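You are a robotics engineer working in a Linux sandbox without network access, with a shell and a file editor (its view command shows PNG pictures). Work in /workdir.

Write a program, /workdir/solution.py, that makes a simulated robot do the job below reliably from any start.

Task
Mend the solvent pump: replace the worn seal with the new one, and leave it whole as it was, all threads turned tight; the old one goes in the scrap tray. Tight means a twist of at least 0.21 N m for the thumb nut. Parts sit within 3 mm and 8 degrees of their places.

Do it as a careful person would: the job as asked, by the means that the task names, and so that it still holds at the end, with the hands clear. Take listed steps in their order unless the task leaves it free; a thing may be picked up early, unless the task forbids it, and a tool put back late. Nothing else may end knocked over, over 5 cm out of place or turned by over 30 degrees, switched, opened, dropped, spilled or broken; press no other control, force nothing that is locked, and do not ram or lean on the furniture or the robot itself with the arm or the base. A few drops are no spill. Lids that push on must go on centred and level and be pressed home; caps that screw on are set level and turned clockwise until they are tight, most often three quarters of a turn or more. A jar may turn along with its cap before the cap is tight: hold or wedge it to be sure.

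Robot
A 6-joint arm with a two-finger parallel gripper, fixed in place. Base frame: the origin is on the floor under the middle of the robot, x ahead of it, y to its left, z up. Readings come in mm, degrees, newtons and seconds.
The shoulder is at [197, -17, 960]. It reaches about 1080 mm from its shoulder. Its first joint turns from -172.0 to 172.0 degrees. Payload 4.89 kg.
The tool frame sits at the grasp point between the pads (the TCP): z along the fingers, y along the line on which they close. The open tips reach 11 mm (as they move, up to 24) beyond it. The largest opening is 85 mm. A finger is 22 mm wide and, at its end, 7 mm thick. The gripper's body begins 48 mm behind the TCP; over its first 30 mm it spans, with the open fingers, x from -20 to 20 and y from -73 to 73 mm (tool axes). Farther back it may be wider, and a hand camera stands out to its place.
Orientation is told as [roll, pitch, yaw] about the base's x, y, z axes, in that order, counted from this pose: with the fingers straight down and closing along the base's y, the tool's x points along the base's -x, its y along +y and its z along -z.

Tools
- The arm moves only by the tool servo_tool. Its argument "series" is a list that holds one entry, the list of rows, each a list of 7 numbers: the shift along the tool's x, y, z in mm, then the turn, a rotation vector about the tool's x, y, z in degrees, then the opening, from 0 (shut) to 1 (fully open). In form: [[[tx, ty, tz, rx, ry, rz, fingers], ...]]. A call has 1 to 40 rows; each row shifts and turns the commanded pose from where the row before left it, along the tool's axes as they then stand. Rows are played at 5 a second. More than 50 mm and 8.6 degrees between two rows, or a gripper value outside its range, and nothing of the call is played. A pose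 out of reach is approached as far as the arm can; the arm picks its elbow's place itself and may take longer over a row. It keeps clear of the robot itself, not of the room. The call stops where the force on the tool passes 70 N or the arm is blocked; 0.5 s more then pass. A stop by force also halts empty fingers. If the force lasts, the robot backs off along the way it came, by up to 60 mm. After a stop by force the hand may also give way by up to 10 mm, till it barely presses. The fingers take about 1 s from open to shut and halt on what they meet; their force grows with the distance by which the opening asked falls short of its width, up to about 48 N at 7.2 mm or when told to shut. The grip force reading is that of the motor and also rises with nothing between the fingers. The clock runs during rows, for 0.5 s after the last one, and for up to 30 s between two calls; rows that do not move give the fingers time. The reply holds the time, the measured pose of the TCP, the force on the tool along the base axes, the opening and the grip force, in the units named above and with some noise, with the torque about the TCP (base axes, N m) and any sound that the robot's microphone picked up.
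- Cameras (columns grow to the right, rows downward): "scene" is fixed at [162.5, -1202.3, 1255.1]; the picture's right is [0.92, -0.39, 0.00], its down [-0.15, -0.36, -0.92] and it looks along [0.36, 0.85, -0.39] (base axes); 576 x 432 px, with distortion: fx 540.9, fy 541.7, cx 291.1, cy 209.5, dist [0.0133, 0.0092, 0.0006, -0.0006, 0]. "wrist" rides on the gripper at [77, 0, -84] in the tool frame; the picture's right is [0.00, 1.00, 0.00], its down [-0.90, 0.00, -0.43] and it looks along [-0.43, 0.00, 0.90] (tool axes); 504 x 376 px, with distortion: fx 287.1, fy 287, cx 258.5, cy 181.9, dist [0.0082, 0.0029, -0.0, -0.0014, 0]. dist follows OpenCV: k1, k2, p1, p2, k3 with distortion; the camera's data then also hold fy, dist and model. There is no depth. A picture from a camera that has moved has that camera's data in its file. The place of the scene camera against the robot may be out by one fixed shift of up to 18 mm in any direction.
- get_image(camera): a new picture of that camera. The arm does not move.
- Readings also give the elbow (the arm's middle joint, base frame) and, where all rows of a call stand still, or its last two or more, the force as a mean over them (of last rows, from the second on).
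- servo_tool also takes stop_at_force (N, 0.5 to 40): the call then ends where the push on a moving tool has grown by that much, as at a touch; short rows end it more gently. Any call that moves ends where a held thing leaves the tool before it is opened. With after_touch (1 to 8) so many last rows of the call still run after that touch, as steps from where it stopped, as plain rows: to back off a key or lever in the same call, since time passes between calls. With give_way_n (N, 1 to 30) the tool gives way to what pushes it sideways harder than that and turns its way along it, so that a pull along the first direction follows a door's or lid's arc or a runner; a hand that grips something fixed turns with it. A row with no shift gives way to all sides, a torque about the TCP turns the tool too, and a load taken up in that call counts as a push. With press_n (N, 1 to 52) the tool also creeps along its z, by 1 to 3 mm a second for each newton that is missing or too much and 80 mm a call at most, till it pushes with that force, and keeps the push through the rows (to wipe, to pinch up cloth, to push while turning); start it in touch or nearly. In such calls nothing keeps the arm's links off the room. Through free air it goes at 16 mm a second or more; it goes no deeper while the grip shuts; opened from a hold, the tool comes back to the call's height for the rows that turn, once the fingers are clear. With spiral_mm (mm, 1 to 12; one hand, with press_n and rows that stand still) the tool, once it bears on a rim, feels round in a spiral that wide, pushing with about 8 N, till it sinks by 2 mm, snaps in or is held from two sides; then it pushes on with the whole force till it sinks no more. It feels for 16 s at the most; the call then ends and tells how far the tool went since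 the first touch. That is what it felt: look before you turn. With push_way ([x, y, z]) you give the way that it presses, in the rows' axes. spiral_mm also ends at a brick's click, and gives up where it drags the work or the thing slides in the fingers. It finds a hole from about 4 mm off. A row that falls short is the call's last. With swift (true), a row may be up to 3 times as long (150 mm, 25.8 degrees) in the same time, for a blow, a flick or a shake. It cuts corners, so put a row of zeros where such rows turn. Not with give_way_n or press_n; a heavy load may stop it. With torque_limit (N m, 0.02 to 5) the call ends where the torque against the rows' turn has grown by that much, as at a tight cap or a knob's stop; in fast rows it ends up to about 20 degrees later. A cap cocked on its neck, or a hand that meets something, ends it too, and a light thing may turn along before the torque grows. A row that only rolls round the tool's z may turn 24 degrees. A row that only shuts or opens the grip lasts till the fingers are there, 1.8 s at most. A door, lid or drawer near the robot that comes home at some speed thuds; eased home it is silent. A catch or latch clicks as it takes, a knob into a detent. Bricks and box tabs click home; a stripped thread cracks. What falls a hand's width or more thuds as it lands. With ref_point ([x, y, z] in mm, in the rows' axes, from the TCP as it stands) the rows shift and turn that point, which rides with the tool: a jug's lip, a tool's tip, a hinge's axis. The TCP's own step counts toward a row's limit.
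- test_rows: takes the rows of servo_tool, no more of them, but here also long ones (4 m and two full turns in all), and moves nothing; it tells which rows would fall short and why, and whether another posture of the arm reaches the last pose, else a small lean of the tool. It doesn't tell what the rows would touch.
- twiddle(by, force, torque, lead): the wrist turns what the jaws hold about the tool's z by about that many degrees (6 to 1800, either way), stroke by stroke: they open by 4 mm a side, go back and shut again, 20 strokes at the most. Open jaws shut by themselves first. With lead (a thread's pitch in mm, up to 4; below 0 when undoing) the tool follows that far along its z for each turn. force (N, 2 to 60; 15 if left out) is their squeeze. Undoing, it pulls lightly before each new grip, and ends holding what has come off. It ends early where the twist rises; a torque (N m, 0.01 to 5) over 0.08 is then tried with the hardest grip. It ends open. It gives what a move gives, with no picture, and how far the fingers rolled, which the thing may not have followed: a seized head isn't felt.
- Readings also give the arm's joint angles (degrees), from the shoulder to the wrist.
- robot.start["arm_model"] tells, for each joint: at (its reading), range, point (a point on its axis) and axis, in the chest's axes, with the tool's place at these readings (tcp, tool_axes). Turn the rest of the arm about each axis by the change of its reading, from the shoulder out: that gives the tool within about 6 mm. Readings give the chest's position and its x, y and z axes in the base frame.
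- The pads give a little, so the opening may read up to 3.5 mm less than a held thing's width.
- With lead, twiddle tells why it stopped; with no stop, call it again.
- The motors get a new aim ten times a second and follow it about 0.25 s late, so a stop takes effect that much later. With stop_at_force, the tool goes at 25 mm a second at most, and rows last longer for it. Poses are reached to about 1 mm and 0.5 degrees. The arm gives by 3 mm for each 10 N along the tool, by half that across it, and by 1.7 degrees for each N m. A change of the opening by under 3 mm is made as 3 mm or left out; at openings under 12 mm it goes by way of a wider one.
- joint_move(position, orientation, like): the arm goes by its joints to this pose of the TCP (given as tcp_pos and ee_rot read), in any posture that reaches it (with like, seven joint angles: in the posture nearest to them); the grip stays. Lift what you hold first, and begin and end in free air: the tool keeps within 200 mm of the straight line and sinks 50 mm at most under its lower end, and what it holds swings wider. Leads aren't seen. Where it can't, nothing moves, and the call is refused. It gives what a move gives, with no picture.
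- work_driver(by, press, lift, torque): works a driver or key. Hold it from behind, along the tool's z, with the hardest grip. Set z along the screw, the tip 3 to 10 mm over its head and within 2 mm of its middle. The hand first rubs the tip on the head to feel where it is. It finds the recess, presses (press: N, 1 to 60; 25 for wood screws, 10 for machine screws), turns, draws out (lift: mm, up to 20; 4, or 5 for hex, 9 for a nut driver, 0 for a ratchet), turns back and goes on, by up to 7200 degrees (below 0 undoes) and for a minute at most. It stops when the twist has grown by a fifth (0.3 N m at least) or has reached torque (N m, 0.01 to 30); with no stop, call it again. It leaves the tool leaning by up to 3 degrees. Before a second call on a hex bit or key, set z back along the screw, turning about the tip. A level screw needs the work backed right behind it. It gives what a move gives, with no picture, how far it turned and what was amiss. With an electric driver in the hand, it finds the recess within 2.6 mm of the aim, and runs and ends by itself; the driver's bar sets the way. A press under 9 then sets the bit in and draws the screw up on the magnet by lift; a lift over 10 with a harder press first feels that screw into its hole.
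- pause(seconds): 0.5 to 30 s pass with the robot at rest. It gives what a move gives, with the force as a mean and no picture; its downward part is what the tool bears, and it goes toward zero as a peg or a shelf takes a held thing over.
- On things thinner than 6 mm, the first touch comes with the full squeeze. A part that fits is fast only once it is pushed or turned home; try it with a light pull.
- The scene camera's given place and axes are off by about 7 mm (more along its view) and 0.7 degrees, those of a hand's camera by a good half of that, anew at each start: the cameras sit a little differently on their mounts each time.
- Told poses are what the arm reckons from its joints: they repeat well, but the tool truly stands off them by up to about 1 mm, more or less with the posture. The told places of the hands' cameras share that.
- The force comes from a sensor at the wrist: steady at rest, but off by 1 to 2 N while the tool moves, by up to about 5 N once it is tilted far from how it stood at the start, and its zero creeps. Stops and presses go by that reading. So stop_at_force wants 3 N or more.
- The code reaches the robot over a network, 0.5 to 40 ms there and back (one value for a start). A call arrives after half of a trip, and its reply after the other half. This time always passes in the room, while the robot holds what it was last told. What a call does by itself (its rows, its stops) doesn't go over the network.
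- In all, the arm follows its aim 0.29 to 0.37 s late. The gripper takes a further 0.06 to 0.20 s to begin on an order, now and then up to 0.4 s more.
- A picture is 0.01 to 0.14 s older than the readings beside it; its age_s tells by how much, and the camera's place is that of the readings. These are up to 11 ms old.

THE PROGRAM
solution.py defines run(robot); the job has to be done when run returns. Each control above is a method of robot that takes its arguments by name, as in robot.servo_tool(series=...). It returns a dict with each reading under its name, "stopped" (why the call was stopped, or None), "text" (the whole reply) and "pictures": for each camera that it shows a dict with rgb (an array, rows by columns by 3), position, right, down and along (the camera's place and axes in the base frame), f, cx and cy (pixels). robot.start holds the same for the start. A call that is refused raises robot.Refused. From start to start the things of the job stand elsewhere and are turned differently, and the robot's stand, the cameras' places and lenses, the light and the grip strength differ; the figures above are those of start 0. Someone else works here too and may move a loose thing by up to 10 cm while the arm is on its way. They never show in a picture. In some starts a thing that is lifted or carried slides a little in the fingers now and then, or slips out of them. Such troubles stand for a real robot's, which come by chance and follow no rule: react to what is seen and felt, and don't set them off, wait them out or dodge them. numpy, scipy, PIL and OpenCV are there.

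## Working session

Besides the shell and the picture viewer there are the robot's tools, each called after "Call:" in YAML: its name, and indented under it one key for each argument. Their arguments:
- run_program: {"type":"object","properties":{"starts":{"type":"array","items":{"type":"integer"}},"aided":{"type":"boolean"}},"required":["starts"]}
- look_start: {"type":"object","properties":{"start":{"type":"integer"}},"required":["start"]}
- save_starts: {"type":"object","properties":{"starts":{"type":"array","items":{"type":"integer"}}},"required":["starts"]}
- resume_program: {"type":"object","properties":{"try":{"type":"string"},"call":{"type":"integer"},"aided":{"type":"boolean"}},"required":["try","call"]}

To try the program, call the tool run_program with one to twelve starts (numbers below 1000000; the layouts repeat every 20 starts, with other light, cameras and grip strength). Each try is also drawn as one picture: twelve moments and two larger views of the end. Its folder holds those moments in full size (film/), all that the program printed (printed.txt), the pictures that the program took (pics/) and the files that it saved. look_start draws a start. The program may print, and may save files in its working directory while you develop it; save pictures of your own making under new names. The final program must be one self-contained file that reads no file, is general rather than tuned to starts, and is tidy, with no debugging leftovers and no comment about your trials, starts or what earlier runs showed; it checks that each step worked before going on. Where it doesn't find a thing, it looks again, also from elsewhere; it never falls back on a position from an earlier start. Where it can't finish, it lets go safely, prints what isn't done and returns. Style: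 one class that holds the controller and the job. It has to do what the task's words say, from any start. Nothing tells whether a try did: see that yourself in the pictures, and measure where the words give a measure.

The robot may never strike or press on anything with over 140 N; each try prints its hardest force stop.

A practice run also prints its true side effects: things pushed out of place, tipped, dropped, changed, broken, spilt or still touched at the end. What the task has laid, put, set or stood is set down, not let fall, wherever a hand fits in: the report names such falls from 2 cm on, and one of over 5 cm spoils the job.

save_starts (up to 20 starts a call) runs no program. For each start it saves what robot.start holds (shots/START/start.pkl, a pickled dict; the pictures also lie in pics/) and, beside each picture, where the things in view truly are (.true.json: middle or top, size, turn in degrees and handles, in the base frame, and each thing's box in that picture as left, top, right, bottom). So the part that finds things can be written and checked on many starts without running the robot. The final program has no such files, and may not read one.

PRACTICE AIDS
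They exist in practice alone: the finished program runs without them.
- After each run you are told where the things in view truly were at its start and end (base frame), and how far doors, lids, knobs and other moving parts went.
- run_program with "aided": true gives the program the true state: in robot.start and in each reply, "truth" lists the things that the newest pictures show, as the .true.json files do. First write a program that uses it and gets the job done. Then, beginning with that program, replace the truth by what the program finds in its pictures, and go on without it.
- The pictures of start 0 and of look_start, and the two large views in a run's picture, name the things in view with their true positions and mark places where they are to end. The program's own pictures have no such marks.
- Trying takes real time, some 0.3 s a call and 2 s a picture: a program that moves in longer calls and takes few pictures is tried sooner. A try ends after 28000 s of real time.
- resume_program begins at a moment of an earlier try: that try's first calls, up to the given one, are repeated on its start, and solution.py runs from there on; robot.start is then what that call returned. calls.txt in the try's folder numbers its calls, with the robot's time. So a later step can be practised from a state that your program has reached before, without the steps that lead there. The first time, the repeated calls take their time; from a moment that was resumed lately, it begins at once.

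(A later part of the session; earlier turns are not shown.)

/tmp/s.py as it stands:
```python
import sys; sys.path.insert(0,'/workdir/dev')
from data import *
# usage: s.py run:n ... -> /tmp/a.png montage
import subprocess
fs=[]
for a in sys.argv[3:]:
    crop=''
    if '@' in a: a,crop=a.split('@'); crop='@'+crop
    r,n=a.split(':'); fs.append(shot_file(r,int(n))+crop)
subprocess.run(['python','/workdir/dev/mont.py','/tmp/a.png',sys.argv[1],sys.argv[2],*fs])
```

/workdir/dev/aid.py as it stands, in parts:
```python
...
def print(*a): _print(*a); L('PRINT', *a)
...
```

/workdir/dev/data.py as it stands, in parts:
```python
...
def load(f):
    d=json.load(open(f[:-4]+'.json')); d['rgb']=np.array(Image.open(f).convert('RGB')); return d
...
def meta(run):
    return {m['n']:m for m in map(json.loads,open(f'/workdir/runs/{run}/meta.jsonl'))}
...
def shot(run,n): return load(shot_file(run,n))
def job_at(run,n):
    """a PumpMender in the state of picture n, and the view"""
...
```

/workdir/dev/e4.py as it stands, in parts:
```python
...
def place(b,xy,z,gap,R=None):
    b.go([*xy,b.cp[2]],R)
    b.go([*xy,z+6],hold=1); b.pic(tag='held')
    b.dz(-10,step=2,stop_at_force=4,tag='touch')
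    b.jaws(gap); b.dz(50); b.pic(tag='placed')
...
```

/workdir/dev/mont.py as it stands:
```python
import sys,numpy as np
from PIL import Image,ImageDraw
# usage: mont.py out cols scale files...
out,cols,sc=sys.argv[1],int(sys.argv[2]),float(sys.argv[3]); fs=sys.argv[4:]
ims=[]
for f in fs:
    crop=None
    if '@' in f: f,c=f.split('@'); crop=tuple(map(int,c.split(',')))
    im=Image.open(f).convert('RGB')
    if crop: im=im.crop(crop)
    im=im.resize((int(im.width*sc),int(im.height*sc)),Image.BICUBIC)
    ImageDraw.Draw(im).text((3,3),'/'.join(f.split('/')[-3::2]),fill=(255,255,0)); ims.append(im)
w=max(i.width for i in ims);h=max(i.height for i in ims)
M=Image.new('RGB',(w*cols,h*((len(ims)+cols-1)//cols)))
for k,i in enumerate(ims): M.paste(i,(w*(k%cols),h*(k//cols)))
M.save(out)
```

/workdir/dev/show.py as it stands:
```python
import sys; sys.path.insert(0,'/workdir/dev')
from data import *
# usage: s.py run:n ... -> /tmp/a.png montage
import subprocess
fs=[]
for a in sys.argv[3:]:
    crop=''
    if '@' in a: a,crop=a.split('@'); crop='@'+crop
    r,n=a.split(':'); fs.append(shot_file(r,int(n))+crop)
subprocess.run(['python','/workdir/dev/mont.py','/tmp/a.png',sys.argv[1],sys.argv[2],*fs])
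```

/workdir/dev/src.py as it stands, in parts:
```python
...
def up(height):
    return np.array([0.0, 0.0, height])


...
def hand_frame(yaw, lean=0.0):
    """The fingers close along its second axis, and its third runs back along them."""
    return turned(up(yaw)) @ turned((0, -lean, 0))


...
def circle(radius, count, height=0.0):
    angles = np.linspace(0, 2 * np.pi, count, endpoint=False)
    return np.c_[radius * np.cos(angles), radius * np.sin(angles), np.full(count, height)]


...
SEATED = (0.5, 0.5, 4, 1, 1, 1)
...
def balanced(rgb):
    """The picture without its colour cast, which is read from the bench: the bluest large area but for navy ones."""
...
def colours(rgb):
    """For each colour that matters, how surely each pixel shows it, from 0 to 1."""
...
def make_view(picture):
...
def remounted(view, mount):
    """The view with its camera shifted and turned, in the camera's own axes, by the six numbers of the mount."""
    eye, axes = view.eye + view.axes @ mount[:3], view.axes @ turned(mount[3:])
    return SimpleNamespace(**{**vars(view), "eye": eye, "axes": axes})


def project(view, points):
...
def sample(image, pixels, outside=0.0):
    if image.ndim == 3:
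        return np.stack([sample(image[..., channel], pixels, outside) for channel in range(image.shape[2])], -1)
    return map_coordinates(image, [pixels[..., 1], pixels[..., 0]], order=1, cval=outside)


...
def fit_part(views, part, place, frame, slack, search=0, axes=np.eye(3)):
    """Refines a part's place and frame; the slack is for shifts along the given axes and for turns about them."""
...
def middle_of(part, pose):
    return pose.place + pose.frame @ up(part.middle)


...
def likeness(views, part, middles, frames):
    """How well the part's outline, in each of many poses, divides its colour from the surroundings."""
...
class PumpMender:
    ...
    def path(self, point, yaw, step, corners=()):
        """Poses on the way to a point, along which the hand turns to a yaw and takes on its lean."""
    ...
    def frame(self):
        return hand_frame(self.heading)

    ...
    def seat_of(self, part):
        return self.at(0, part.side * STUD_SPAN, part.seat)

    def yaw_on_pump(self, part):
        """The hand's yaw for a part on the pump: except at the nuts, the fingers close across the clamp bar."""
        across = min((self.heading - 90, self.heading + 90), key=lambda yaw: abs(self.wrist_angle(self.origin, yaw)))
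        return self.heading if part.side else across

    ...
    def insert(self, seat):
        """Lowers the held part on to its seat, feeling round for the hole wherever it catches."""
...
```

```bash
cd /workdir; n=$(grep -n "off \[5.0, -0.0, 20.0\]" runs/027_start441/log.txt | cut -d: -f1); sed -n "$n,$((n+32))p" runs/027_start441/log.txt | sed -E 's/(worn_seal|clamp_bar|scrap_tray|thumb_nut)\[[^]]*\]y-?[0-9]+t[0-9]+ ?//g' | cut -c1-200; echo ......; n=$(grep -n "does not go on" runs/027_start441/log.txt | head -1| cut -d: -f1); sed -n "$((n-14)),$((n+26))p" runs/027_start441/log.txt | sed -E 's/(worn_seal|clamp_bar|scrap_tray|thumb_nut)\[[^]]*\]y-?[0-9]+t[0-9]+ ?//g' | cut -c1-230
```

```text
GRASP new seal off [5.0, -0.0, 20.0] yaw -90 lean 0 w 24.0 cost 12.0 room 2.9
#278 servo 4  t 645.1 [622.3, -380.1, 935.2] [0.0, 0.1, -162.0] j6 116.5 F [0.7, 0.9, -0.4] Tz -0.05 gap 30.8 0.2 
#279 servo 11  t 647.9 [600.5, -393.6, 935.5] [0.2, 0.2, -90.0] j6 42.3 F [0.9, 0.9, 0.0] Tz -0.03 gap 30.8 0.1 
#280 servo 4  t 649.3 [600.5, -393.2, 820.1] [0.1, 0.2, -90.1] j6 42.4 F [0.2, 0.8, 0.3] Tz -0.03 gap 30.8 0.1 
#281 servo 3 {'stop_at_force': 4} t 650.6 [600.4, -393.2, 813.0] [0.2, 0.2, -90.1] j6 42.4 F [0.4, 0.6, 0.2] Tz -0.02 gap 30.8 0.0 
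#282 servo 2 {'stop_at_force': 6} t 652.3 [600.2, -392.4, 789.9] [0.2, 0.2, -90.1] j6 42.4 F [0.2, 0.4, 0.3] Tz -0.02 gap 30.8 0.1 
#283 servo 6 {'stop_at_force': 6} t 654.1 [600.1, -392.5, 765.9] [0.2, 0.2, -90.1] j6 42.4 F [0.0, 0.8, 0.5] Tz -0.02 gap 30.8 0.1 
#284 servo 1  t 655.3 [600.1, -392.5, 766.0] [0.2, 0.2, -90.1] j6 42.4 F [0.09, 0.74, 0.41] Tz -0.03 gap 24.0 24.3 
CARRY new seal to [0, -4, 125] [17, 34, 51, 69, 69, 69, 74, 99, 99, 99, 99]
#285 servo 12  t 658.5 [515.8, -355.0, 865.3] [-0.2, 0.2, -89.6] j6 38.3 F [0.8, 0.7, 0.0] Tz -0.02 gap 24.0 25.0 
#286 servo 2  t 659.5 [515.9, -355.0, 866.3] [-0.2, 0.2, -89.6] j6 38.3 F [0.7, 0.6, -0.3] Tz -0.03 gap 24.0 24.9 
#287 servo 27 {'stop_at_force': 5} t 661.0 [515.8, -354.9, 862.0] [-0.2, 0.2, -89.6] j6 38.3 F [0.3, 0.7, 0.7] Tz -0.02 gap 24.0 24.9 stopped in row 5: the force on the tool changed by as much as was 
#288 servo 3 {'press_n': 8, 'spiral_mm': 4} t 678.2 [519.5, -357.4, 857.8] [0.0, 0.3, -89.6] j6 38.4 F [-0.09, 0.13, 7.9] Tz -0.04 gap 22.8 20.7 
#289 servo 22 {'stop_at_force': 5} t 679.4 [520.0, -357.7, 857.8] [0.0, 0.2, -89.7] j6 38.4 F [0.6, 0.9, 1.1] Tz -0.03 gap 22.8 20.9 stopped in row 3: the force on the tool changed by as much as was a
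#290 servo 3 {'press_n': 8, 'spiral_mm': 4} t 694.5 [520.3, -364.1, 830.3] [-0.6, 0.0, -90.1] j6 38.8 F [2.09, 0.44, 6.71] Tz -0.01 gap 22.8 20.8 stopped in row 3: it sank and bears again, or is held 
#291 servo 9 {'stop_at_force': 5} t 695.7 [520.3, -364.0, 830.3] [-0.6, 0.0, -90.1] j6 38.8 F [0.3, 0.7, 1.3] Tz -0.01 gap 22.8 20.1 stopped in row 3: the force on the tool changed by as much as was a
#292 servo 1  t 696.9 [520.3, -364.0, 830.3] [-0.6, 0.0, -90.1] j6 38.8 F [0.44, 0.38, 0.73] Tz -0.01 gap 38.0 0.1 
#293 servo 4  t 698.3 [520.1, -363.6, 935.2] [0.1, -0.2, -90.1] j6 38.6 F [0.9, 0.8, -1.2] Tz -0.05 gap 38.0 0.0 
#294 servo 13  t 701.5 [485.4, -350.3, 934.9] [0.0, -0.2, 0.0] j6 -53.6 F [0.7, 0.5, -0.4] Tz -0.03 gap 85.2 0.0 
#295 PIC new_seal[524, -361, 811]y0t90 pump_head[527, -510, 771]y-90t0 
#296 servo 13  t 704.9 [515.6, -319.6, 935.2] [0.1, -0.3, -89.9] j6 40.9 F [0.3, 0.4, -0.2] Tz -0.03 gap 85.2 0.0 
#297 PIC new_seal[524, -361, 811]y0t90 pump_head[527, -510, 771]y-90t0 
SEATED new seal False
PRINT Setback: the new seal does not sit right.
#298 servo 2  t 706.1 [515.2, -349.7, 934.9] [0.2, 0.0, -89.8] j6 38.7 F [0.8, 1.1, -0.2] Tz -0.04 gap 38.4 0.1 
#299 servo 4  t 707.5 [515.6, -350.2, 851.3] [0.2, -0.1, -89.8] j6 38.7 F [0.6, 0.4, 0.1] Tz -0.02 gap 38.4 0.0 
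#300 servo 7 {'stop_at_force': 6} t 709.5 [516.1, -350.0, 826.3] [0.2, -0.1, -89.8] j6 38.8 F [0.6, 0.6, 0.2] Tz -0.01 gap 38.4 0.1 
#301 servo 1  t 711.3 [516.1, -350.0, 826.3] [0.2, -0.1, -89.8] j6 38.8 F [0.49, 0.67, 0.26] Tz -0.01 gap 23.6 20.1 
#302 servo 11 {'stop_at_force': 20} t 714.2 [516.1, -349.9, 862.3] [0.2, -0.1, -89.8] j6 38.8 F [0.3, 0.8, -0.3] Tz -0.05 gap 23.6 20.1 
CARRY new seal to [0, 0, 125] [98, 98]
#303 servo 3  t 715.5 [516.0, -350.0, 865.1] [0.2, -0.1, -89.8] j6 38.8 F [0.1, 0.4, -0.9] Tz -0.04 gap 23.6 20.5 
#304 servo 2  t 716.5 [516.0, -349.9, 866.2] [0.2, -0.1, -89.8] j6 38.8 F [0.3, 0.8, -0.8] Tz -0.04 gap 23.6 20.7 
#305 servo 27 {'stop_at_force': 5} t 721.6 [516.2, -350.1, 826.2] [0.2, -0.1, -89.8] j6 38.8 F [1.0, 0.8, 0.9] Tz -0.03 gap 23.6 20.5 stopped in row 23: the force on the tool changed by as much as was
......
#416 servo 2 {'stop_at_force': 6} t 1087.4 [545.2, -574.6, 832.0] [0.1, 0.0, -60.0] j6 -0.1 F [1.1, 1.2, 0.6] Tz -0.01 gap 58.4 0.1 
#417 servo 12 {'stop_at_force': 6} t 1090.4 [545.0, -574.6, 780.1] [0.1, 0.0, -60.0] j6 -0.1 F [0.4, 0.9, -0.4] Tz -0.03 gap 58.4 0.0 
#418 servo 1  t 1092.4 [544.8, -574.8, 780.3] [0.1, 0.0, -60.0] j6 -0.1 F [0.25, 0.49, -0.2] Tz -0.02 gap 42.4 42.5 
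CARRY pump head to [0, 0, 140] [14, 30, 30, 30, 30, 39, 39, 39, 59, 74, 74, 89, 89, 89, 89, 84, 84, 99, 99, 99, 99]
#419 servo 22  t 1097.8 [516.7, -349.6, 881.4] [0.2, 0.4, -89.6] j6 38.5 F [0.7, 1.3, -5.3] Tz -0.02 gap 42.4 42.8 
#420 servo 2  t 1098.8 [516.7, -349.6, 881.3] [0.2, 0.4, -89.6] j6 38.5 F [0.7, 1.3, -5.0] Tz -0.03 gap 42.4 42.6 
#421 servo 27 {'stop_at_force': 5} t 1101.4 [515.6, -349.5, 867.3] [0.2, 0.3, -89.6] j6 38.5 F [0.7, 0.4, -2.5] Tz -0.04 gap 42.4 42.7 stopped in row 11: the force on the tool changed by as much as was asked; the commanded pose no
#422 servo 3 {'press_n': 8, 'spiral_mm': 4} t 1118.6 [516.0, -348.7, 860.6] [0.0, -1.0, -91.1] j6 40.5 F [0.61, 1.46, 3.03] Tz -0.04 gap 42.4 42.1 
#423 servo 17 {'stop_at_force': 5} t 1119.7 [515.9, -348.6, 860.8] [0.1, -0.8, -91.1] j6 40.4 F [-0.2, 0.1, -2.2] Tz -0.04 gap 42.4 42.1 stopped in row 3: the force on the tool changed by as much as was asked; the commanded pose n
#424 servo 3 {'press_n': 8, 'spiral_mm': 4} t 1135.3 [513.0, -339.1, 853.6] [1.0, -1.8, -90.7] j6 40.3 F [0.53, 2.15, 2.9] Tz -0.03 gap 42.4 42.5 stopped in row 3: it sank and bears again, or is held from two sides; the commanded 
#425 servo 13 {'stop_at_force': 5} t 1136.5 [513.2, -339.2, 853.5] [1.1, -2.0, -90.7] j6 40.4 F [0.8, 1.3, -3.0] Tz -0.05 gap 42.4 42.3 stopped in row 3: the force on the tool changed by as much as was asked; the commanded pose no
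#426 servo 3 {'press_n': 8, 'spiral_mm': 4} t 1153.7 [517.9, -334.4, 852.0] [0.7, -2.1, -94.9] j6 45.5 F [-0.34, 2.22, 2.83] Tz -0.03 gap 42.4 42.2 
#427 servo 12 {'stop_at_force': 5} t 1154.7 [517.3, -335.6, 852.3] [0.4, -1.6, -94.4] j6 44.8 F [-0.1, 2.7, -1.8] Tz -0.05 gap 42.4 42.1 stopped in row 3: the force on the tool changed by as much as was asked; the commanded pose n
#428 servo 3 {'press_n': 8, 'spiral_mm': 4} t 1172.0 [514.7, -338.2, 851.9] [0.7, -1.8, -90.5] j6 40.5 F [0.19, 2.27, 3.35] Tz -0.06 gap 42.4 42.7 
PRINT Setback: the pump head does not go on.
#429 PIC new_seal[514, -362, 811]y3t90 pump_head[515, -335, 839]y108t39 
HELD pump head [0.5, -0.0, -40.2] was [0.5, -0.0, -40.2]
PARK pump head [120.0, 110.0, 0.0] 270 0
#430 servo 8 {'stop_at_force': 20} t 1175.2 [514.6, -338.1, 872.9] [-0.4, 0.4, -90.5] j6 40.2 F [0.5, 1.7, -5.1] Tz -0.05 gap 42.4 42.8 
CARRY pump head to [119, 110, 70] [111, 128, 144, 144, 119, 99, 74, 74, 69, 69, 69, 69, 44, 30, 30]
#431 servo 16  t 1179.0 [634.4, -239.2, 808.4] [-0.2, 0.1, -90.1] j6 55.1 F [0.0, 0.5, -5.0] Tz -0.05 gap 42.4 42.3 
#432 servo 2  t 1180.0 [634.5, -239.2, 804.7] [-0.2, 0.1, -90.1] j6 55.1 F [0.5, 1.1, -4.1] Tz -0.03 gap 42.4 42.1 
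#433 servo 14 {'stop_at_force': 4} t 1181.6 [634.6, -239.4, 796.3] [-0.2, 0.1, -90.1] j6 55.1 F [0.8, 1.2, -3.2] Tz -0.03 gap 42.4 42.6 stopped in row 5: the force on the tool changed by as much as was asked; the commanded pose no
PRINT Setback: something lies where the pump head was to go.
#434 PIC new_seal[514, -362, 811]y3t90 pump_head[635, -236, 778]y108t32 
HELD pump head [0.5, -0.0, -40.2] was [0.5, -0.0, -40.2]
PARK pump head [40.0, -220.0, 0.0] 270 0
CARRY pump head to [39, -219, 70] [31, 47, 63, 79, 79, 74, 69, 69, 69, 69, 69, 69, 69, 69, 69, 59, 59, 59, 59, 49, 44, 34, 30, 30, 30, 30]
#435 servo 27  t 1188.8 [556.8, -569.3, 808.4] [-0.3, 0.1, -89.6] j6 30.6 F [0.7, 1.6, -4.7] Tz -0.04 gap 42.4 43.2 
#436 servo 2  t 1189.8 [557.1, -569.4, 804.6] [-0.3, 0.1, -89.6] j6 30.6 F [0.2, 1.1, -4.5] Tz -0.02 gap 42.4 42.5 
#437 servo 14 {'stop_at_force': 4} t 1191.8 [557.3, -569.6, 791.0] [-0.3, 0.1, -89.6] j6 30.6 F [0.2, 1.1, -3.0] Tz -0.05 gap 42.4 43.0 stopped in row 7: the force on the tool changed by as much as was asked; the commanded pose no
PRINT Setback: something lies where the pump head was to go.
#438 PIC new_seal[514, -362, 811]y3t90 pump_head[557, -566, 772]y105t3 
HELD pump head [0.5, -0.0, -40.2] was [0.5, -0.0, -40.2]
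PARK pump head [40.0, -220.0, 0.0] 270 0
CARRY pump head to [39, -219, 70] [30, 30]
#439 servo 3  t 1194.3 [556.0, -569.3, 810.7] [0.2, 0.2, -90.1] j6 30.9 F [0.4, 0.8, -4.8] Tz -0.04 gap 42.4 42.4 
#440 servo 2  t 1195.3 [556.1, -569.3, 805.9] [0.2, 0.2, -90.1] j6 30.9 F [0.8, 1.2, -3.7] Tz -0.03 gap 42.4 42.3 
#441 servo 14 {'stop_at_force': 4} t 1197.3 [555.7, -570.0, 790.9] [0.2, 0.2, -90.1] j6 30.8 F [0.3, 0.9, -2.9] Tz -0.02 gap 42.4 42.7 stopped in row 8: the force on the tool changed by as much as was asked; the commanded pose now
PRINT Setback: something lies where the pump head was to go.
#442 PIC new_seal[514, -362, 811]y3t90 pump_head[556, -566, 772]y105t3 
```

```bash
cd /workdir; n=$(grep -n "^#305 " runs/027_start441/log.txt | cut -d: -f1); sed -n "$((n-8)),$((n+10))p" runs/027_start441/log.txt | sed -E 's/(clamp_bar|scrap_tray|thumb_nut)\[[^]]*\]y-?[0-9]+t[0-9]+ ?//g' | cut -c1-200; grep -E "^#(277|275|273) PIC" runs/027_start441/log.txt | cut -c1-120; python dev/show.py 3 1 027_start441:277 027_start441:295 027_start441:297 027_start441:309 027_start441:429 027_start441:438 2>&1 | tail -3
```

```text
#298 servo 2  t 706.1 [515.2, -349.7, 934.9] [0.2, 0.0, -89.8] j6 38.7 F [0.8, 1.1, -0.2] Tz -0.04 gap 38.4 0.1 
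#299 servo 4  t 707.5 [515.6, -350.2, 851.3] [0.2, -0.1, -89.8] j6 38.7 F [0.6, 0.4, 0.1] Tz -0.02 gap 38.4 0.0 
#300 servo 7 {'stop_at_force': 6} t 709.5 [516.1, -350.0, 826.3] [0.2, -0.1, -89.8] j6 38.8 F [0.6, 0.6, 0.2] Tz -0.01 gap 38.4 0.1 
#301 servo 1  t 711.3 [516.1, -350.0, 826.3] [0.2, -0.1, -89.8] j6 38.8 F [0.49, 0.67, 0.26] Tz -0.01 gap 23.6 20.1 
#302 servo 11 {'stop_at_force': 20} t 714.2 [516.1, -349.9, 862.3] [0.2, -0.1, -89.8] j6 38.8 F [0.3, 0.8, -0.3] Tz -0.05 gap 23.6 20.1 
CARRY new seal to [0, 0, 125] [98, 98]
#303 servo 3  t 715.5 [516.0, -350.0, 865.1] [0.2, -0.1, -89.8] j6 38.8 F [0.1, 0.4, -0.9] Tz -0.04 gap 23.6 20.5 
#304 servo 2  t 716.5 [516.0, -349.9, 866.2] [0.2, -0.1, -89.8] j6 38.8 F [0.3, 0.8, -0.8] Tz -0.04 gap 23.6 20.7 
#305 servo 27 {'stop_at_force': 5} t 721.6 [516.2, -350.1, 826.2] [0.2, -0.1, -89.8] j6 38.8 F [1.0, 0.8, 0.9] Tz -0.03 gap 23.6 20.5 stopped in row 23: the force on the tool changed by as much as was
#306 servo 1  t 722.7 [516.1, -350.1, 826.2] [0.2, -0.1, -89.8] j6 38.8 F [0.93, 0.72, 0.75] Tz -0.03 gap 37.6 0.1 
#307 servo 4  t 724.1 [515.9, -350.1, 934.9] [0.2, -0.1, -89.8] j6 38.8 F [0.6, 0.9, -1.0] Tz -0.03 gap 37.6 0.1 
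#308 servo 13  t 727.3 [485.4, -350.1, 934.6] [0.1, -0.2, 0.4] j6 -54.0 F [0.8, 0.6, -0.1] Tz -0.02 gap 85.2 0.1 
#309 PIC new_seal[516, -361, 811]y1t90 pump_head[527, -510, 771]y-90t0 worn_seal[593, -647, 750]y0t0 
#310 servo 13  t 730.6 [515.2, -319.8, 935.3] [0.2, -0.2, -89.8] j6 40.8 F [0.6, 0.2, -0.3] Tz -0.02 gap 85.2 0.0 
#311 PIC new_seal[516, -361, 811]y1t90 pump_head[527, -510, 771]y-90t0 worn_seal[593, -647, 750]y0t0 
SEATED new seal True
===== put_on pump head
#312 servo 13  t 734.0 [526.2, -509.8, 934.7] [0.0, 0.0, 0.0] j6 -58.8 F [0.7, 0.8, 0.1] Tz -0.01 gap 85.2 0.0 
#313 PIC new_seal[516, -361, 811]y1t90 pump_head[527, -510, 771]y-90t0 worn_seal[593, -647, 750]y0t0 
#273 PIC new_seal[600, -388, 746]y-1t0 pump_head[527, -510, 771]y-90t0 clamp_bar[615, -119, 746]y-30t0 thumb_nut[535, -1
#277 PIC new_seal[600, -388, 746]y-1t0 pump_head[527, -510, 771]y-90t0 clamp_bar[615, -119, 746]y-30t0 thumb_nut[535, -1
```

View /tmp/a.png

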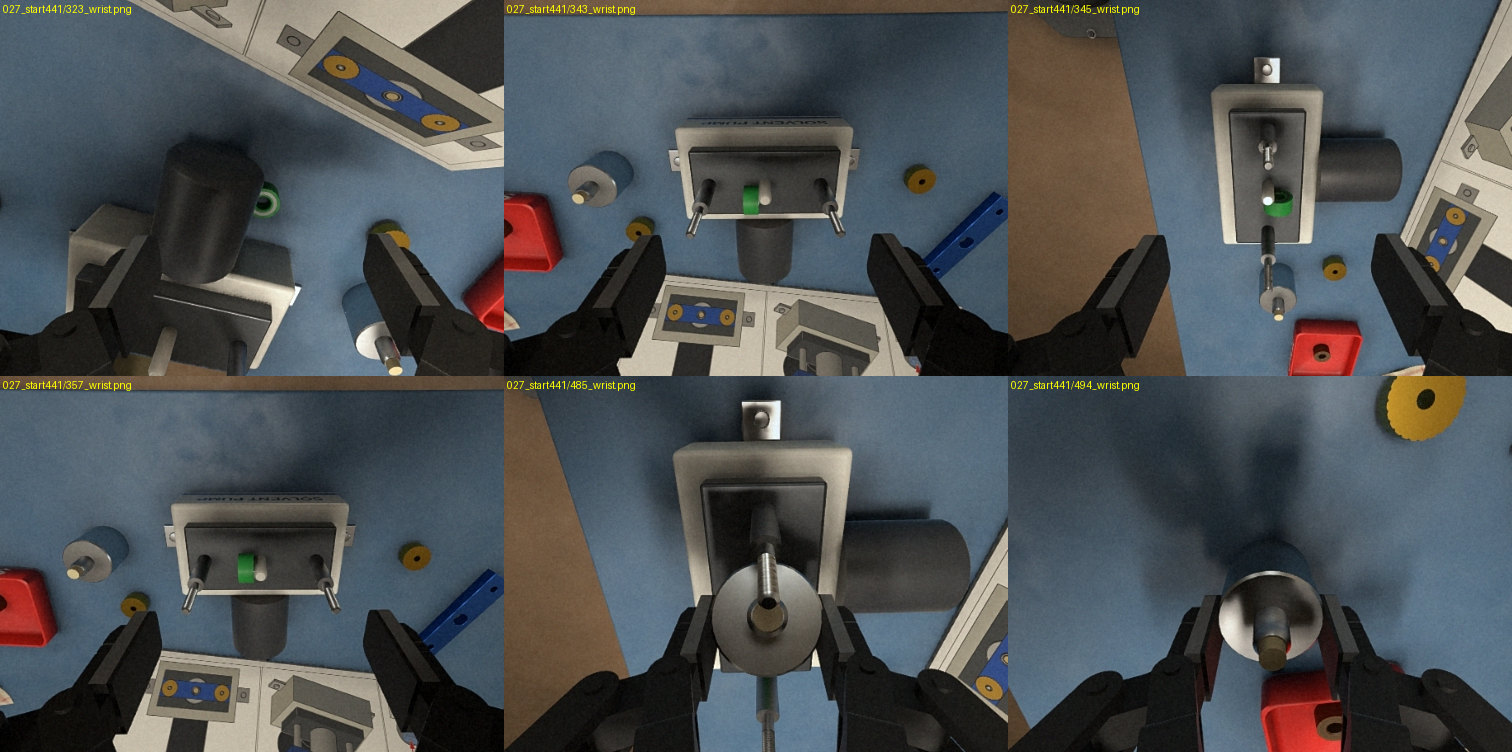

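```bash
cd /workdir; cat dev/data.py; cat > dev/seated.py <<'EOF'
import sys,glob,re,os,pickle
sys.path.insert(0,'/workdir/dev')
import numpy as np, data, src
from src import *
from multiprocessing import Pool
def one(d):
    run=os.path.basename(d); out=[]
    L=open(d+'/log.txt').read().splitlines()
    try: M=data.meta(run)
    except Exception: return out
    for i,l in enumerate(L):
        m=re.match(r'SEATED (.*) (True|False)',l)
        if not m: continue
        name=m.group(1); pics=[]
        for k in range(i-1,max(0,i-9),-1):
            if not L[k].startswith('#'): break
            if ' PIC' in L[k]: pics.append(int(L[k].split()[0][1:]))
        for n in pics[:2]:
            try:
                job=data.job_at(run,n); view=remounted(make_view(data.shot(run,n)),job.mount)
            except Exception as e: continue
            part=[p for p in job.parts if p.name==name][0]
            seat=job.seat_of(part)
            T=[t for t in M[n]['truth'] if t['name'] in name]
            zc=31 if 'head' in name else part.height/2
            err=min([np.linalg.norm(np.array(t['centre'])-seat-up(zc)) for t in T],default=999)
            fit=fit_part([view],part,seat,hand_frame(job.yaw_on_pump(part)),SEATED,3)
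            like=likeness([view],part,middle_of(part,fit)[None],fit.frame[None])[0]
            ring=fit.place+circle(part.radius-1.5,24,part.height)@fit.frame.T
            share=sample(view.colours[part.colour],project(view,ring)).mean()
            out.append((run,n,name,m.group(2),round(err,1),round(float(fit.match),2),round(fit.place[2]-seat[2],1),round(float(like),2),round(float(share),2)))
    return out
if __name__=='__main__':
    D=[d for d in sorted(glob.glob('/workdir/runs/0*_start*')) if int(os.path.basename(d)[:3])>=17 and os.path.exists(d+'/meta.jsonl')]
    with Pool(os.cpu_count()) as p: R=sum(p.map(one,D),[])
    pickle.dump(R,open('/tmp/seated.pkl','wb')); print(len(R))
EOF
nproc; time python dev/seated.py
```

```text
import json,glob,numpy as np
from PIL import Image
def load(f):
    d=json.load(open(f[:-4]+'.json')); d['rgb']=np.array(Image.open(f).convert('RGB')); return d
def survey(i):
    d=f'/workdir/runs/{"009" if i<10 else "010"}_start{i}'
    T={}
    for t in json.load(open(d+'/truth.json')): T.setdefault(t['name'],t)
    return load(d+'/pics/000_scene.png'),[load(f) for f in sorted(glob.glob(d+'/pics/*wrist.png'))[1:]],T
def meta(run):
    return {m['n']:m for m in map(json.loads,open(f'/workdir/runs/{run}/meta.jsonl'))}
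def shot_file(run,n):
    fs=[f for f in sorted(glob.glob(f'/workdir/runs/{run}/pics/*.png'),key=lambda f:int(f.split('/')[-1].split('_')[0])) if not f.split('/')[-1].startswith('000')]
    return fs[list(meta(run)).index(n)]
def shot(run,n): return load(shot_file(run,n))
def job_at(run,n):
    """a PumpMender in the state of picture n, and the view"""
    import pickle,src,types
    i=int(run.split('start')[1])%20; M=meta(run)[n]
    m=src.PumpMender(types.SimpleNamespace(start=pickle.load(open(f'/workdir/shots/{i}/start.pkl','rb'))))
    m.origin,m.heading,m.mount=np.array(M['origin']),M['heading'],np.array(M['mount'])
    m.now=dict(m.now,tcp_pos=M['tcp'],ee_rot=M['rot'],finger_gap=M['gap'])
    return m,src.remounted(src.make_view(shot(run,n)),m.mount),M
2
0
real	1m14.842s
user	2m17.120s
sys	0m3.237s
```

```bash
cd /workdir; python - <<'EOF'
import glob,re,numpy as np,os
# every spiral: drift and the height of the first catch
for f in sorted(glob.glob('/workdir/runs/0*_start*/log.txt')):
    run=f.split('/')[-2]
    if int(run[:3])<13: continue
    L=open(f).read().splitlines(); step=''; i=0
    def pos(l): return np.array(eval(re.search(r't [\d.]+ (\[[^\]]*\])',l).group(1)))
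    while i<len(L):
        if L[i].startswith('====='): step=L[i][6:]
        if 'spiral_mm' in L[i]:
            p0=pos(L[i-1]); k=i; ds=[]
            while k<len(L) and 'spiral_mm' in L[k]:
                ds.append(round(float(np.linalg.norm((pos(L[k])-p0)[:2])),1)); k+=2
            res=[l for l in L[k-1:k+60] if l.startswith(('SEATED','PRINT'))][:1]
            print(run,step,'catch z',p0[2]-740,'drift',ds,res)
            i=k
        i+=1
EOF
```

```text
013_start13 put_on clamp bar catch z 135.29999999999995 drift [0.2] []
013_start13 put_on right thumb nut catch z 157.39999999999998 drift [1.3] []
013_start14 put_on pump head catch z 113.39999999999998 drift [2.0] ['PRINT Setback: the clamp bar is no longer where it was.']
013_start14 put_on clamp bar catch z 157.89999999999998 drift [1.6] []
013_start14 put_on left thumb nut catch z 156.0 drift [0.8] ['PRINT The pump is mended.']
013_start15 put_on left thumb nut catch z 155.89999999999998 drift [0.7] ['PRINT The pump is mended.']
013_start17 put_on new seal catch z 95.29999999999995 drift [0.9] []
013_start19 put_on new seal catch z 111.0 drift [1.5] ['PRINT Setback: the fingers did not close on the clamp bar.']
013_start3 put_on pump head catch z 112.39999999999998 drift [1.5] []
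013_start9 put_on clamp bar catch z 162.20000000000005 drift [1.6, 3.0] []
013_start9 put_on right thumb nut catch z 156.29999999999995 drift [0.5] []
016_start65 put_on pump head catch z 114.39999999999998 drift [1.0] ['SEATED pump head True']
017_start102 put_on clamp bar catch z 134.20000000000005 drift [1.6] ['SEATED clamp bar True']
017_start104 put_on pump head catch z 109.20000000000005 drift [1.6] ['SEATED pump head True']
017_start105 put_on new seal catch z 110.29999999999995 drift [1.2] ['SEATED new seal True']
017_start105 put_on clamp bar catch z 157.79999999999995 drift [0.9] ['SEATED clamp bar True']
017_start105 put_on left thumb nut catch z 158.39999999999998 drift [1.4] ['SEATED left thumb nut True']
017_start106 put_on clamp bar catch z 158.89999999999998 drift [1.7, 3.0] ['SEATED clamp bar True']
017_start107 put_on clamp bar catch z 141.29999999999995 drift [0.5] ['SEATED clamp bar True']
017_start109 put_on pump head catch z 105.79999999999995 drift [0.4] ['SEATED pump head True']
017_start109 put_on clamp bar catch z 135.29999999999995 drift [1.7] ['SEATED clamp bar True']
017_start109 put_on right thumb nut catch z 157.60000000000002 drift [1.3] ['SEATED right thumb nut True']
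017_start109 put_on left thumb nut catch z 157.0 drift [0.8] ['SEATED left thumb nut True']
017_start110 put_on pump head catch z 112.60000000000002 drift [1.7] ['SEATED pump head True']
017_start110 put_on clamp bar catch z 134.60000000000002 drift [0.8] ['SEATED clamp bar True']
017_start111 put_on clamp bar catch z 134.10000000000002 drift [0.3] ['SEATED clamp bar True']
018_start112 put_on pump head catch z 117.89999999999998 drift [3.5] ['SEATED pump head True']
018_start112 put_on clamp bar catch z 136.39999999999998 drift [1.4] ['SEATED clamp bar True']
018_start112 put_on left thumb nut catch z 149.0 drift [0.8] ['SEATED left thumb nut True']
018_start114 put_on right thumb nut catch z 157.20000000000005 drift [1.0] ['SEATED right thumb nut True']
018_start116 put_on clamp bar catch z 157.79999999999995 drift [1.9] ['SEATED clamp bar True']
018_start118 put_on left thumb nut catch z 158.0 drift [0.6] ['SEATED left thumb nut True']
018_start119 put_on new seal catch z 112.29999999999995 drift [1.1] ['SEATED new seal True']
018_start119 put_on clamp bar catch z 134.20000000000005 drift [0.6] ['SEATED clamp bar True']
018_start119 put_on left thumb nut catch z 158.79999999999995 drift [1.1] ['SEATED left thumb nut True']
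018_start122 put_on clamp bar catch z 135.0 drift [0.4] ['SEATED clamp bar True']
018_start122 put_on right thumb nut catch z 157.39999999999998 drift [1.1] ['SEATED right thumb nut True']
018_start122 put_on left thumb nut catch z 157.10000000000002 drift [0.9] ['SEATED left thumb nut True']
018_start124 put_on clamp bar catch z 133.60000000000002 drift [0.6] ['SEATED clamp bar True']
019_start200 put_on pump head catch z 112.20000000000005 drift [1.4] ['SEATED pump head True']
019_start200 put_on left thumb nut catch z 157.5 drift [0.9] ['SEATED left thumb nut True']
019_start204 put_on clamp bar catch z 157.39999999999998 drift [0.9] ['SEATED clamp bar True']
019_start204 put_on left thumb nut catch z 158.20000000000005 drift [1.1] ['SEATED left thumb nut True']
019_start215 put_on pump head catch z 118.0 drift [1.7] ['SEATED pump head True']
019_start218 put_on new seal catch z 102.60000000000002 drift [0.9] ['SEATED new seal True']
019_start218 put_on clamp bar catch z 135.39999999999998 drift [0.4] ['SEATED clamp bar True']
020_start140 put_on clamp bar catch z 135.39999999999998 drift [0.2] ['SEATED clamp bar True']
020_start142 put_on clamp bar catch z 135.20000000000005 drift [0.5] ['SEATED clamp bar True']
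020_start143 put_on clamp bar catch z 134.20000000000005 drift [1.1] ['SEATED clamp bar True']
020_start144 put_on right thumb nut catch z 157.29999999999995 drift [1.0] ['SEATED right thumb nut True']
020_start146 put_on clamp bar catch z 133.29999999999995 drift [1.4] ['SEATED clamp bar True']
020_start146 put_on left thumb nut catch z 157.89999999999998 drift [0.8] ['SEATED left thumb nut True']
020_start151 put_on clamp bar catch z 136.29999999999995 drift [1.1] ['SEATED clamp bar True']
020_start152 put_on pump head catch z 112.20000000000005 drift [1.0] ['SEATED pump head True']
020_start152 put_on clamp bar catch z 136.70000000000005 drift [0.2] ['SEATED clamp bar True']
020_start158 put_on pump head catch z 113.60000000000002 drift [1.9] ['SEATED pump head True']
020_start158 put_on clamp bar catch z 133.60000000000002 drift [0.4] ['SEATED clamp bar True']
021_start300 put_on clamp bar catch z 133.89999999999998 drift [1.4] ['SEATED clamp bar True']
021_start303 put_on new seal catch z 110.70000000000005 drift [1.2] ['SEATED new seal True']
021_start303 put_on clamp bar catch z 133.79999999999995 drift [0.3] ['SEATED clamp bar True']
021_start306 put_on new seal catch z 111.10000000000002 drift [1.3] ['SEATED new seal True']
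021_start306 put_on clamp bar catch z 134.79999999999995 drift [0.2] ['SEATED clamp bar True']
021_start306 put_on left thumb nut catch z 156.79999999999995 drift [0.6] ['SEATED left thumb nut True']
021_start309 put_on new seal catch z 111.39999999999998 drift [1.3] ['SEATED new seal True']
021_start310 put_on clamp bar catch z 134.89999999999998 drift [0.1] ['SEATED clamp bar True']
022_start330 put_on new seal catch z 111.5 drift [1.2] ['SEATED new seal True']
023_start342 put_on left thumb nut catch z 160.39999999999998 drift [3.1] ['PRINT Setback: the fingers did not close on the left thumb nut.']
023_start342 put_on left thumb nut catch z 154.79999999999995 drift [1.6] ['PRINT Setback: the left thumb nut does not go on.']
023_start342 put_on left thumb nut catch z 159.89999999999998 drift [2.4] ['PRINT Setback: the fingers did not close on the left thumb nut.']
023_start342 put_on left thumb nut catch z 160.10000000000002 drift [3.3] ['PRINT Setback: the fingers did not close on the left thumb nut.']
023_start347 put_on left thumb nut catch z 157.5 drift [0.9] ['SEATED left thumb nut True']
023_start352 put_on pump head catch z 113.20000000000005 drift [0.9] ['SEATED pump head True']
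023_start357 put_on left thumb nut catch z 158.20000000000005 drift [0.9] ['SEATED left thumb nut True']
023_start358 put_on clamp bar catch z 134.5 drift [1.3] ['SEATED clamp bar True']
023_start358 put_on left thumb nut catch z 157.0 drift [0.7] ['SEATED left thumb nut True']
023_start359 put_on clamp bar catch z 134.5 drift [0.5] ['SEATED clamp bar True']
023_start359 put_on left thumb nut catch z 158.10000000000002 drift [1.6] ['SEATED left thumb nut True']
025_start421 put_on clamp bar catch z 157.79999999999995 drift [1.0] ['SEATED clamp bar True']
025_start423 put_on clamp bar catch z 133.39999999999998 drift [2.0] ['SEATED clamp bar True']
025_start426 put_on clamp bar catch z 134.89999999999998 drift [1.3] ['SEATED clamp bar True']
025_start428 put_on clamp bar catch z 134.39999999999998 drift [1.1] ['SEATED clamp bar True']
025_start432 put_on new seal catch z 111.0 drift [0.9] ['SEATED new seal True']
025_start432 put_on pump head catch z 114.60000000000002 drift [2.5] ['SEATED pump head True']
025_start432 put_on left thumb nut catch z 157.79999999999995 drift [1.0] ['SEATED left thumb nut True']
025_start435 put_on pump head catch z 111.60000000000002 drift [0.6] ['SEATED pump head True']
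025_start435 put_on clamp bar catch z 134.70000000000005 drift [1.3] ['SEATED clamp bar True']
025_start436 put_on pump head catch z 113.79999999999995 drift [1.7] ['SEATED pump head True']
025_start436 put_on clamp bar catch z 143.29999999999995 drift [1.2] ['SEATED clamp bar True']
025_start437 put_on left thumb nut catch z 157.60000000000002 drift [0.9] ['SEATED left thumb nut True']
025_start439 put_on clamp bar catch z 133.79999999999995 drift [0.1] ['SEATED clamp bar True']
026_start353 put_on new seal catch z 112.0 drift [1.0] ['SEATED new seal True']
026_start426 put_on clamp bar catch z 135.60000000000002 drift [1.4] ['SEATED clamp bar True']
027_start440 put_on new seal catch z 111.79999999999995 drift [1.1] ['SEATED new seal True']
027_start440 put_on clamp bar catch z 134.70000000000005 drift [1.0] ['SEATED clamp bar True']
027_start441 put_on new seal catch z 122.0 drift [4.5, 10.2] ['SEATED new seal False']
027_start441 put_on pump head catch z 127.29999999999995 drift [0.9, 10.7, 15.3, 11.3] ['PRINT Setback: the pump head does not go on.']
027_start443 put_on new seal catch z 112.0 drift [1.3] ['SEATED new seal True']
027_start443 put_on pump head catch z 113.79999999999995 drift [0.6] ['SEATED pump head True']
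027_start444 put_on clamp bar catch z 134.20000000000005 drift [0.2] ['SEATED clamp bar True']
027_start444 put_on left thumb nut catch z 157.79999999999995 drift [1.6] ['SEATED left thumb nut True']
027_start445 put_on new seal catch z 111.0 drift [1.3] ['SEATED new seal True']
027_start445 put_on pump head catch z 112.70000000000005 drift [2.1] ['SEATED pump head True']
027_start446 put_on left thumb nut catch z 157.39999999999998 drift [0.6] ['SEATED left thumb nut True']
027_start447 put_on left thumb nut catch z 157.70000000000005 drift [0.8] ['SEATED left thumb nut True']
027_start451 put_on clamp bar catch z 133.20000000000005 drift [0.3] ['SEATED clamp bar True']
```

```bash
cd /workdir; sed -i 's/job=data.job_at(run,n); view=remounted(make_view(data.shot(run,n)),job.mount)/job,view,_=data.job_at(run,n)/' dev/seated.py; time python dev/seated.py; python - <<'EOF'
import pickle,numpy as np
R=pickle.load(open('/tmp/seated.pkl','rb'))
for key in ('new seal','worn seal','head','bar','nut'):
    A=[r for r in R if key in r[2]]
    good=[r for r in A if r[4]<3]; bad=[r for r in A if r[4]>=3]
    print(key,len(good),len(bad))
    for nm,i in (('match',5),('like',7),('share',8)):
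        if good: print('  good',nm,np.percentile([r[i] for r in good],[0,2,10,50]).round(2),' bad',np.percentile([r[i] for r in bad],[50,90,98,100]).round(2))
    print('  worst bad',sorted(bad,key=lambda r:-r[5])[:4])
    print('  bad by share',sorted(bad,key=lambda r:-r[8])[:3])
EOF
```

```text
1632
new seal 92 224
  good match [0.45 0.49 0.54 0.7 ]  bad [0.19 0.23 0.28 0.83]
  good like [0.72 0.74 0.78 0.85]  bad [0.1  0.1  0.12 0.88]
  good share [0.65 0.8  0.84 0.86]  bad [0.   0.   0.32 0.87]
  worst bad [('021_start306', 337, 'new seal', 'True', 999, 0.83, np.float64(-0.9), 0.85, 0.86), ('027_start442', 171, 'new seal', 'True', 999, 0.79, np.float64(0.7), 0.88, 0.87), ('027_start441', 311, 'new seal', 'True', np.float64(11.9), 0.38, np.float64(1.3), 0.17, 0.46), ('027_start441', 309, 'new seal', 'True', np.float64(11.9), 0.29, np.float64(0.8), 0.15, 0.4)]
  bad by share [('027_start442', 171, 'new seal', 'True', 999, 0.79, np.float64(0.7), 0.88, 0.87), ('021_start306', 337, 'new seal', 'True', 999, 0.83, np.float64(-0.9), 0.85, 0.86), ('027_start441', 311, 'new seal', 'True', np.float64(11.9), 0.38, np.float64(1.3), 0.17, 0.46)]
worn seal 3 40
  good match [0.71 0.71 0.72 0.75]  bad [0.25 0.3  0.31 0.32]
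  good like [0.91 0.91 0.92 0.97]  bad [0.12 0.15 0.15 0.16]
  good share [0.82 0.82 0.83 0.87]  bad [0.04 0.08 0.08 0.09]
  worst bad [('025_start432', 203, 'worn seal', 'False', np.float64(165.7), 0.32, np.float64(-0.6), 0.14, 0.06), ('027_start440', 231, 'worn seal', 'False', np.float64(150.4), 0.31, np.float64(1.1), 0.13, 0.04), ('021_start301', 127, 'worn seal', 'False', np.float64(209.4), 0.3, np.float64(-0.2), 0.1, 0.03), ('021_start301', 125, 'worn seal', 'False', np.float64(209.4), 0.3, np.float64(-0.7), 0.13, 0.04)]
  bad by share [('025_start421', 208, 'worn seal', 'False', np.float64(234.1), 0.25, np.float64(1.0), 0.13, 0.09), ('025_start421', 172, 'worn seal', 'False', np.float64(234.1), 0.27, np.float64(-0.4), 0.14, 0.08), ('025_start437', 314, 'worn seal', 'False', np.float64(40.7), 0.28, np.float64(-0.1), 0.15, 0.08)]
head 86 254
  good match [0.68 0.69 0.71 0.8 ]  bad [0.23 0.31 0.35 0.89]
  good like [0.1  0.1  0.11 0.11]  bad [0.1  0.1  0.11 0.12]
  good share [0.98 1.   1.   1.  ]  bad [1. 1. 1. 1.]
  worst bad [('027_start442', 348, 'pump head', 'True', 999, 0.89, np.float64(0.0), 0.12, 1.0), ('021_start306', 352, 'pump head', 'True', 999, 0.86, np.float64(0.6), 0.11, 1.0), ('027_start445', 240, 'pump head', 'False', np.float64(266.1), 0.37, np.float64(-3.1), 0.1, 1.0), ('027_start445', 270, 'pump head', 'False', np.float64(229.8), 0.36, np.float64(-3.9), 0.1, 1.0)]
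  bad by share [('019_start200', 189, 'pump head', 'False', np.float64(233.4), 0.23, np.float64(4.7), 0.1, 1.0), ('019_start200', 187, 'pump head', 'False', np.float64(233.4), 0.27, np.float64(-3.1), 0.1, 1.0), ('019_start200', 219, 'pump head', 'False', np.float64(233.4), 0.12, np.float64(1.3), 0.1, 1.0)]
bar 93 224
  good match [0.68 0.71 0.74 0.81]  bad [0.29 0.34 0.35 0.39]
  good like [0.48 0.55 0.8  0.85]  bad [0.1  0.1  0.13 0.17]
  good share [0.71 0.76 0.88 0.92]  bad [0.   0.   0.   0.01]
  worst bad [('027_start445', 386, 'clamp bar', 'False', np.float64(175.3), 0.39, np.float64(0.0), 0.1, 0.0), ('021_start304', 158, 'clamp bar', 'False', np.float64(161.5), 0.36, np.float64(-1.8), 0.1, 0.0), ('021_start304', 338, 'clamp bar', 'False', np.float64(161.5), 0.36, np.float64(-0.7), 0.1, 0.0), ('021_start304', 336, 'clamp bar', 'False', np.float64(161.5), 0.36, np.float64(-2.2), 0.11, 0.0)]
  bad by share [('023_start355', 276, 'clamp bar', 'False', np.float64(64.0), 0.31, np.float64(-1.1), 0.1, 0.01), ('018_start119', 178, 'clamp bar', 'False', np.float64(172.1), 0.33, np.float64(0.9), 0.1, 0.0), ('018_start119', 176, 'clamp bar', 'False', np.float64(172.1), 0.24, np.float64(-2.2), 0.1, 0.0)]
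nut 174 442
  good match [0.74 0.76 0.85 0.89]  bad [0.27 0.38 0.96 1.  ]
  good like [0.1  0.92 0.94 0.98]  bad [0.1  0.1  1.02 1.06]
  good share [0. 1. 1. 1.]  bad [0.   0.02 1.   1.  ]
  worst bad [('023_start344', 55, 'right thumb nut', 'False', np.float64(6.5), 1.0, np.float64(5.9), 1.03, 1.0), ('025_start433', 43, 'right thumb nut', 'False', np.float64(3.1), 0.97, np.float64(4.0), 1.06, 1.0), ('025_start433', 71, 'right thumb nut', 'False', np.float64(3.1), 0.97, np.float64(3.3), 1.01, 1.0), ('025_start433', 98, 'right thumb nut', 'False', np.float64(3.1), 0.97, np.float64(3.4), 1.01, 1.0)]
  bad by share [('017_start104', 54, 'right thumb nut', 'False', np.float64(6.3), 0.71, np.float64(5.0), 1.01, 1.0), ('017_start104', 52, 'right thumb nut', 'False', np.float64(6.3), 0.87, np.float64(5.9), 1.02, 1.0), ('023_start344', 55, 'right thumb nut', 'False', np.float64(6.5), 1.0, np.float64(5.9), 1.03, 1.0)]
real	1m25.867s
user	2m44.987s
sys	0m2.325s
```

```bash
cd /workdir; python - <<'EOF'
import pickle,numpy as np
R=pickle.load(open('/tmp/seated.pkl','rb'))
for key in ('seal','head','bar','nut'):
    A=[r for r in R if key in r[2] and not (r[4]==999 and r[3]=='True')]
    good=sorted([r for r in A if r[4]<3],key=lambda r:r[5]+r[7]); bad=sorted([r for r in A if r[4]>=(8 if key=='nut' else 3)],key=lambda r:-r[5]-r[7])
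    f=lambda r:(r[0],r[1],r[3],float(r[4]),round(r[5]+r[7],2),float(r[6]))
    print(key,'good',[f(r) for r in good[:4]]); print('   bad',[f(r) for r in bad[:6]])
EOF
```

```text
seal good [('017_start104', 230, 'False', 1.0, 1.23, -0.2), ('017_start104', 214, 'False', 1.0, 1.24, -0.2), ('026_start426', 137, 'True', 0.6, 1.26, 1.2), ('023_start357', 277, 'True', 0.5, 1.28, 1.5)]
   bad [('027_start441', 311, 'True', 11.9, 0.55, 1.3), ('025_start432', 203, 'False', 165.7, 0.46, -0.6), ('027_start440', 231, 'False', 150.4, 0.44, 1.1), ('027_start441', 309, 'True', 11.9, 0.44, 0.8), ('025_start437', 314, 'False', 40.7, 0.43, -0.1), ('027_start448', 125, 'False', 102.8, 0.43, -0.4)]
head good [('023_start357', 292, 'True', 1.0, 0.79, 0.6), ('023_start359', 343, 'True', 1.0, 0.8, 0.6), ('025_start423', 152, 'True', 0.9, 0.8, -1.0), ('025_start426', 398, 'True', 0.9, 0.8, 1.2)]
   bad [('027_start445', 240, 'False', 266.1, 0.47, -3.1), ('027_start445', 270, 'False', 229.8, 0.46, -3.9), ('019_start212', 424, 'False', 194.9, 0.45, -4.0), ('025_start420', 569, 'False', 223.4, 0.45, -4.0), ('025_start425', 228, 'False', 215.7, 0.45, -5.1), ('027_start442', 248, 'False', 999.0, 0.45, -4.5)]
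bar good [('025_start432', 162, 'True', 1.2, 1.34, -0.3), ('023_start357', 157, 'True', 1.0, 1.35, -0.2), ('023_start359', 360, 'True', 0.4, 1.41, 0.2), ('023_start353', 135, 'True', 1.3, 1.42, -2.0)]
   bad [('021_start304', 156, 'False', 161.5, 0.49, -2.1), ('027_start445', 386, 'False', 175.3, 0.49, 0.0), ('023_start344', 220, 'False', 66.4, 0.47, -2.4), ('021_start304', 336, 'False', 161.5, 0.47, -2.2), ('021_start304', 245, 'False', 161.5, 0.46, -2.1), ('021_start304', 292, 'False', 161.5, 0.46, -2.0)]
nut good [('023_start353', 38, 'True', 2.6, 0.84, 1.8), ('023_start342', 591, 'False', 0.8, 1.63, -4.2), ('023_start342', 541, 'False', 0.4, 1.67, -4.3), ('023_start342', 459, 'False', 0.8, 1.68, -4.1)]
   bad [('027_start442', 489, 'False', 93.8, 0.54, 2.9), ('027_start445', 87, 'False', 219.9, 0.54, 2.5), ('023_start342', 658, 'False', 93.7, 0.52, 2.7), ('019_start200', 317, 'False', 93.5, 0.51, 2.6), ('021_start304', 118, 'False', 207.2, 0.51, 3.2), ('023_start342', 621, 'False', 93.7, 0.51, 2.8)]
```

```bash
cd /workdir; python - <<'EOF'
import sys; sys.path.insert(0,'dev')
import data,src,numpy as np
from PIL import Image
job,v,M=data.job_at('023_start353',38)
b=src.balanced(v.rgb); print((b.mean((0,1))/v.rgb.mean((0,1))))
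Image.fromarray(np.hstack([v.rgb,b.clip(0,255),np.repeat(255*v.colours['warm'][...,None],3,2)]).astype('uint8')).save('/tmp/a.png')
print(M['truth'],M['step'])
EOF
```

```text
[0.97546643 1.004369   1.016898  ]
[{'name': 'new seal', 'centre': [780.0, -221.0, 746.0], 'size': [24.0, 23.0, 12.0], 'yaw': 68.0, 'tilt': 0, 'foot_top_z': [740.0, 752.0]}, {'name': 'pump head', 'centre': [615.0, -350.0, 831.0], 'size': [44.0, 44.0, 62.0], 'yaw': -90.0, 'tilt': 0, 'foot_top_z': [800.0, 862.0]}, {'name': 'clamp bar', 'centre': [615.0, -350.0, 846.0], 'size': [124.0, 28.0, 12.0], 'yaw': -90.0, 'tilt': 0, 'foot_top_z': [840.0, 852.0]}, {'name': 'thumb nut', 'centre': [615.0, -303.0, 860.0], 'size': [28.0, 28.0, 15.0], 'yaw': -90.0, 'tilt': 0, 'foot_top_z': [852.0, 867.0]}, {'name': 'thumb nut', 'centre': [615.0, -397.0, 862.0], 'size': [28.0, 28.0, 15.0], 'yaw': -166.0, 'tilt': 0, 'foot_top_z': [855.0, 870.0]}, {'name': 'scrap tray', 'centre': [649.0, -544.0, 752.0], 'size': [120.0, 90.0, 25.0], 'yaw': -130.0, 'tilt': 0, 'foot_top_z': [740.0, 765.0]}] take_off right thumb nut
```

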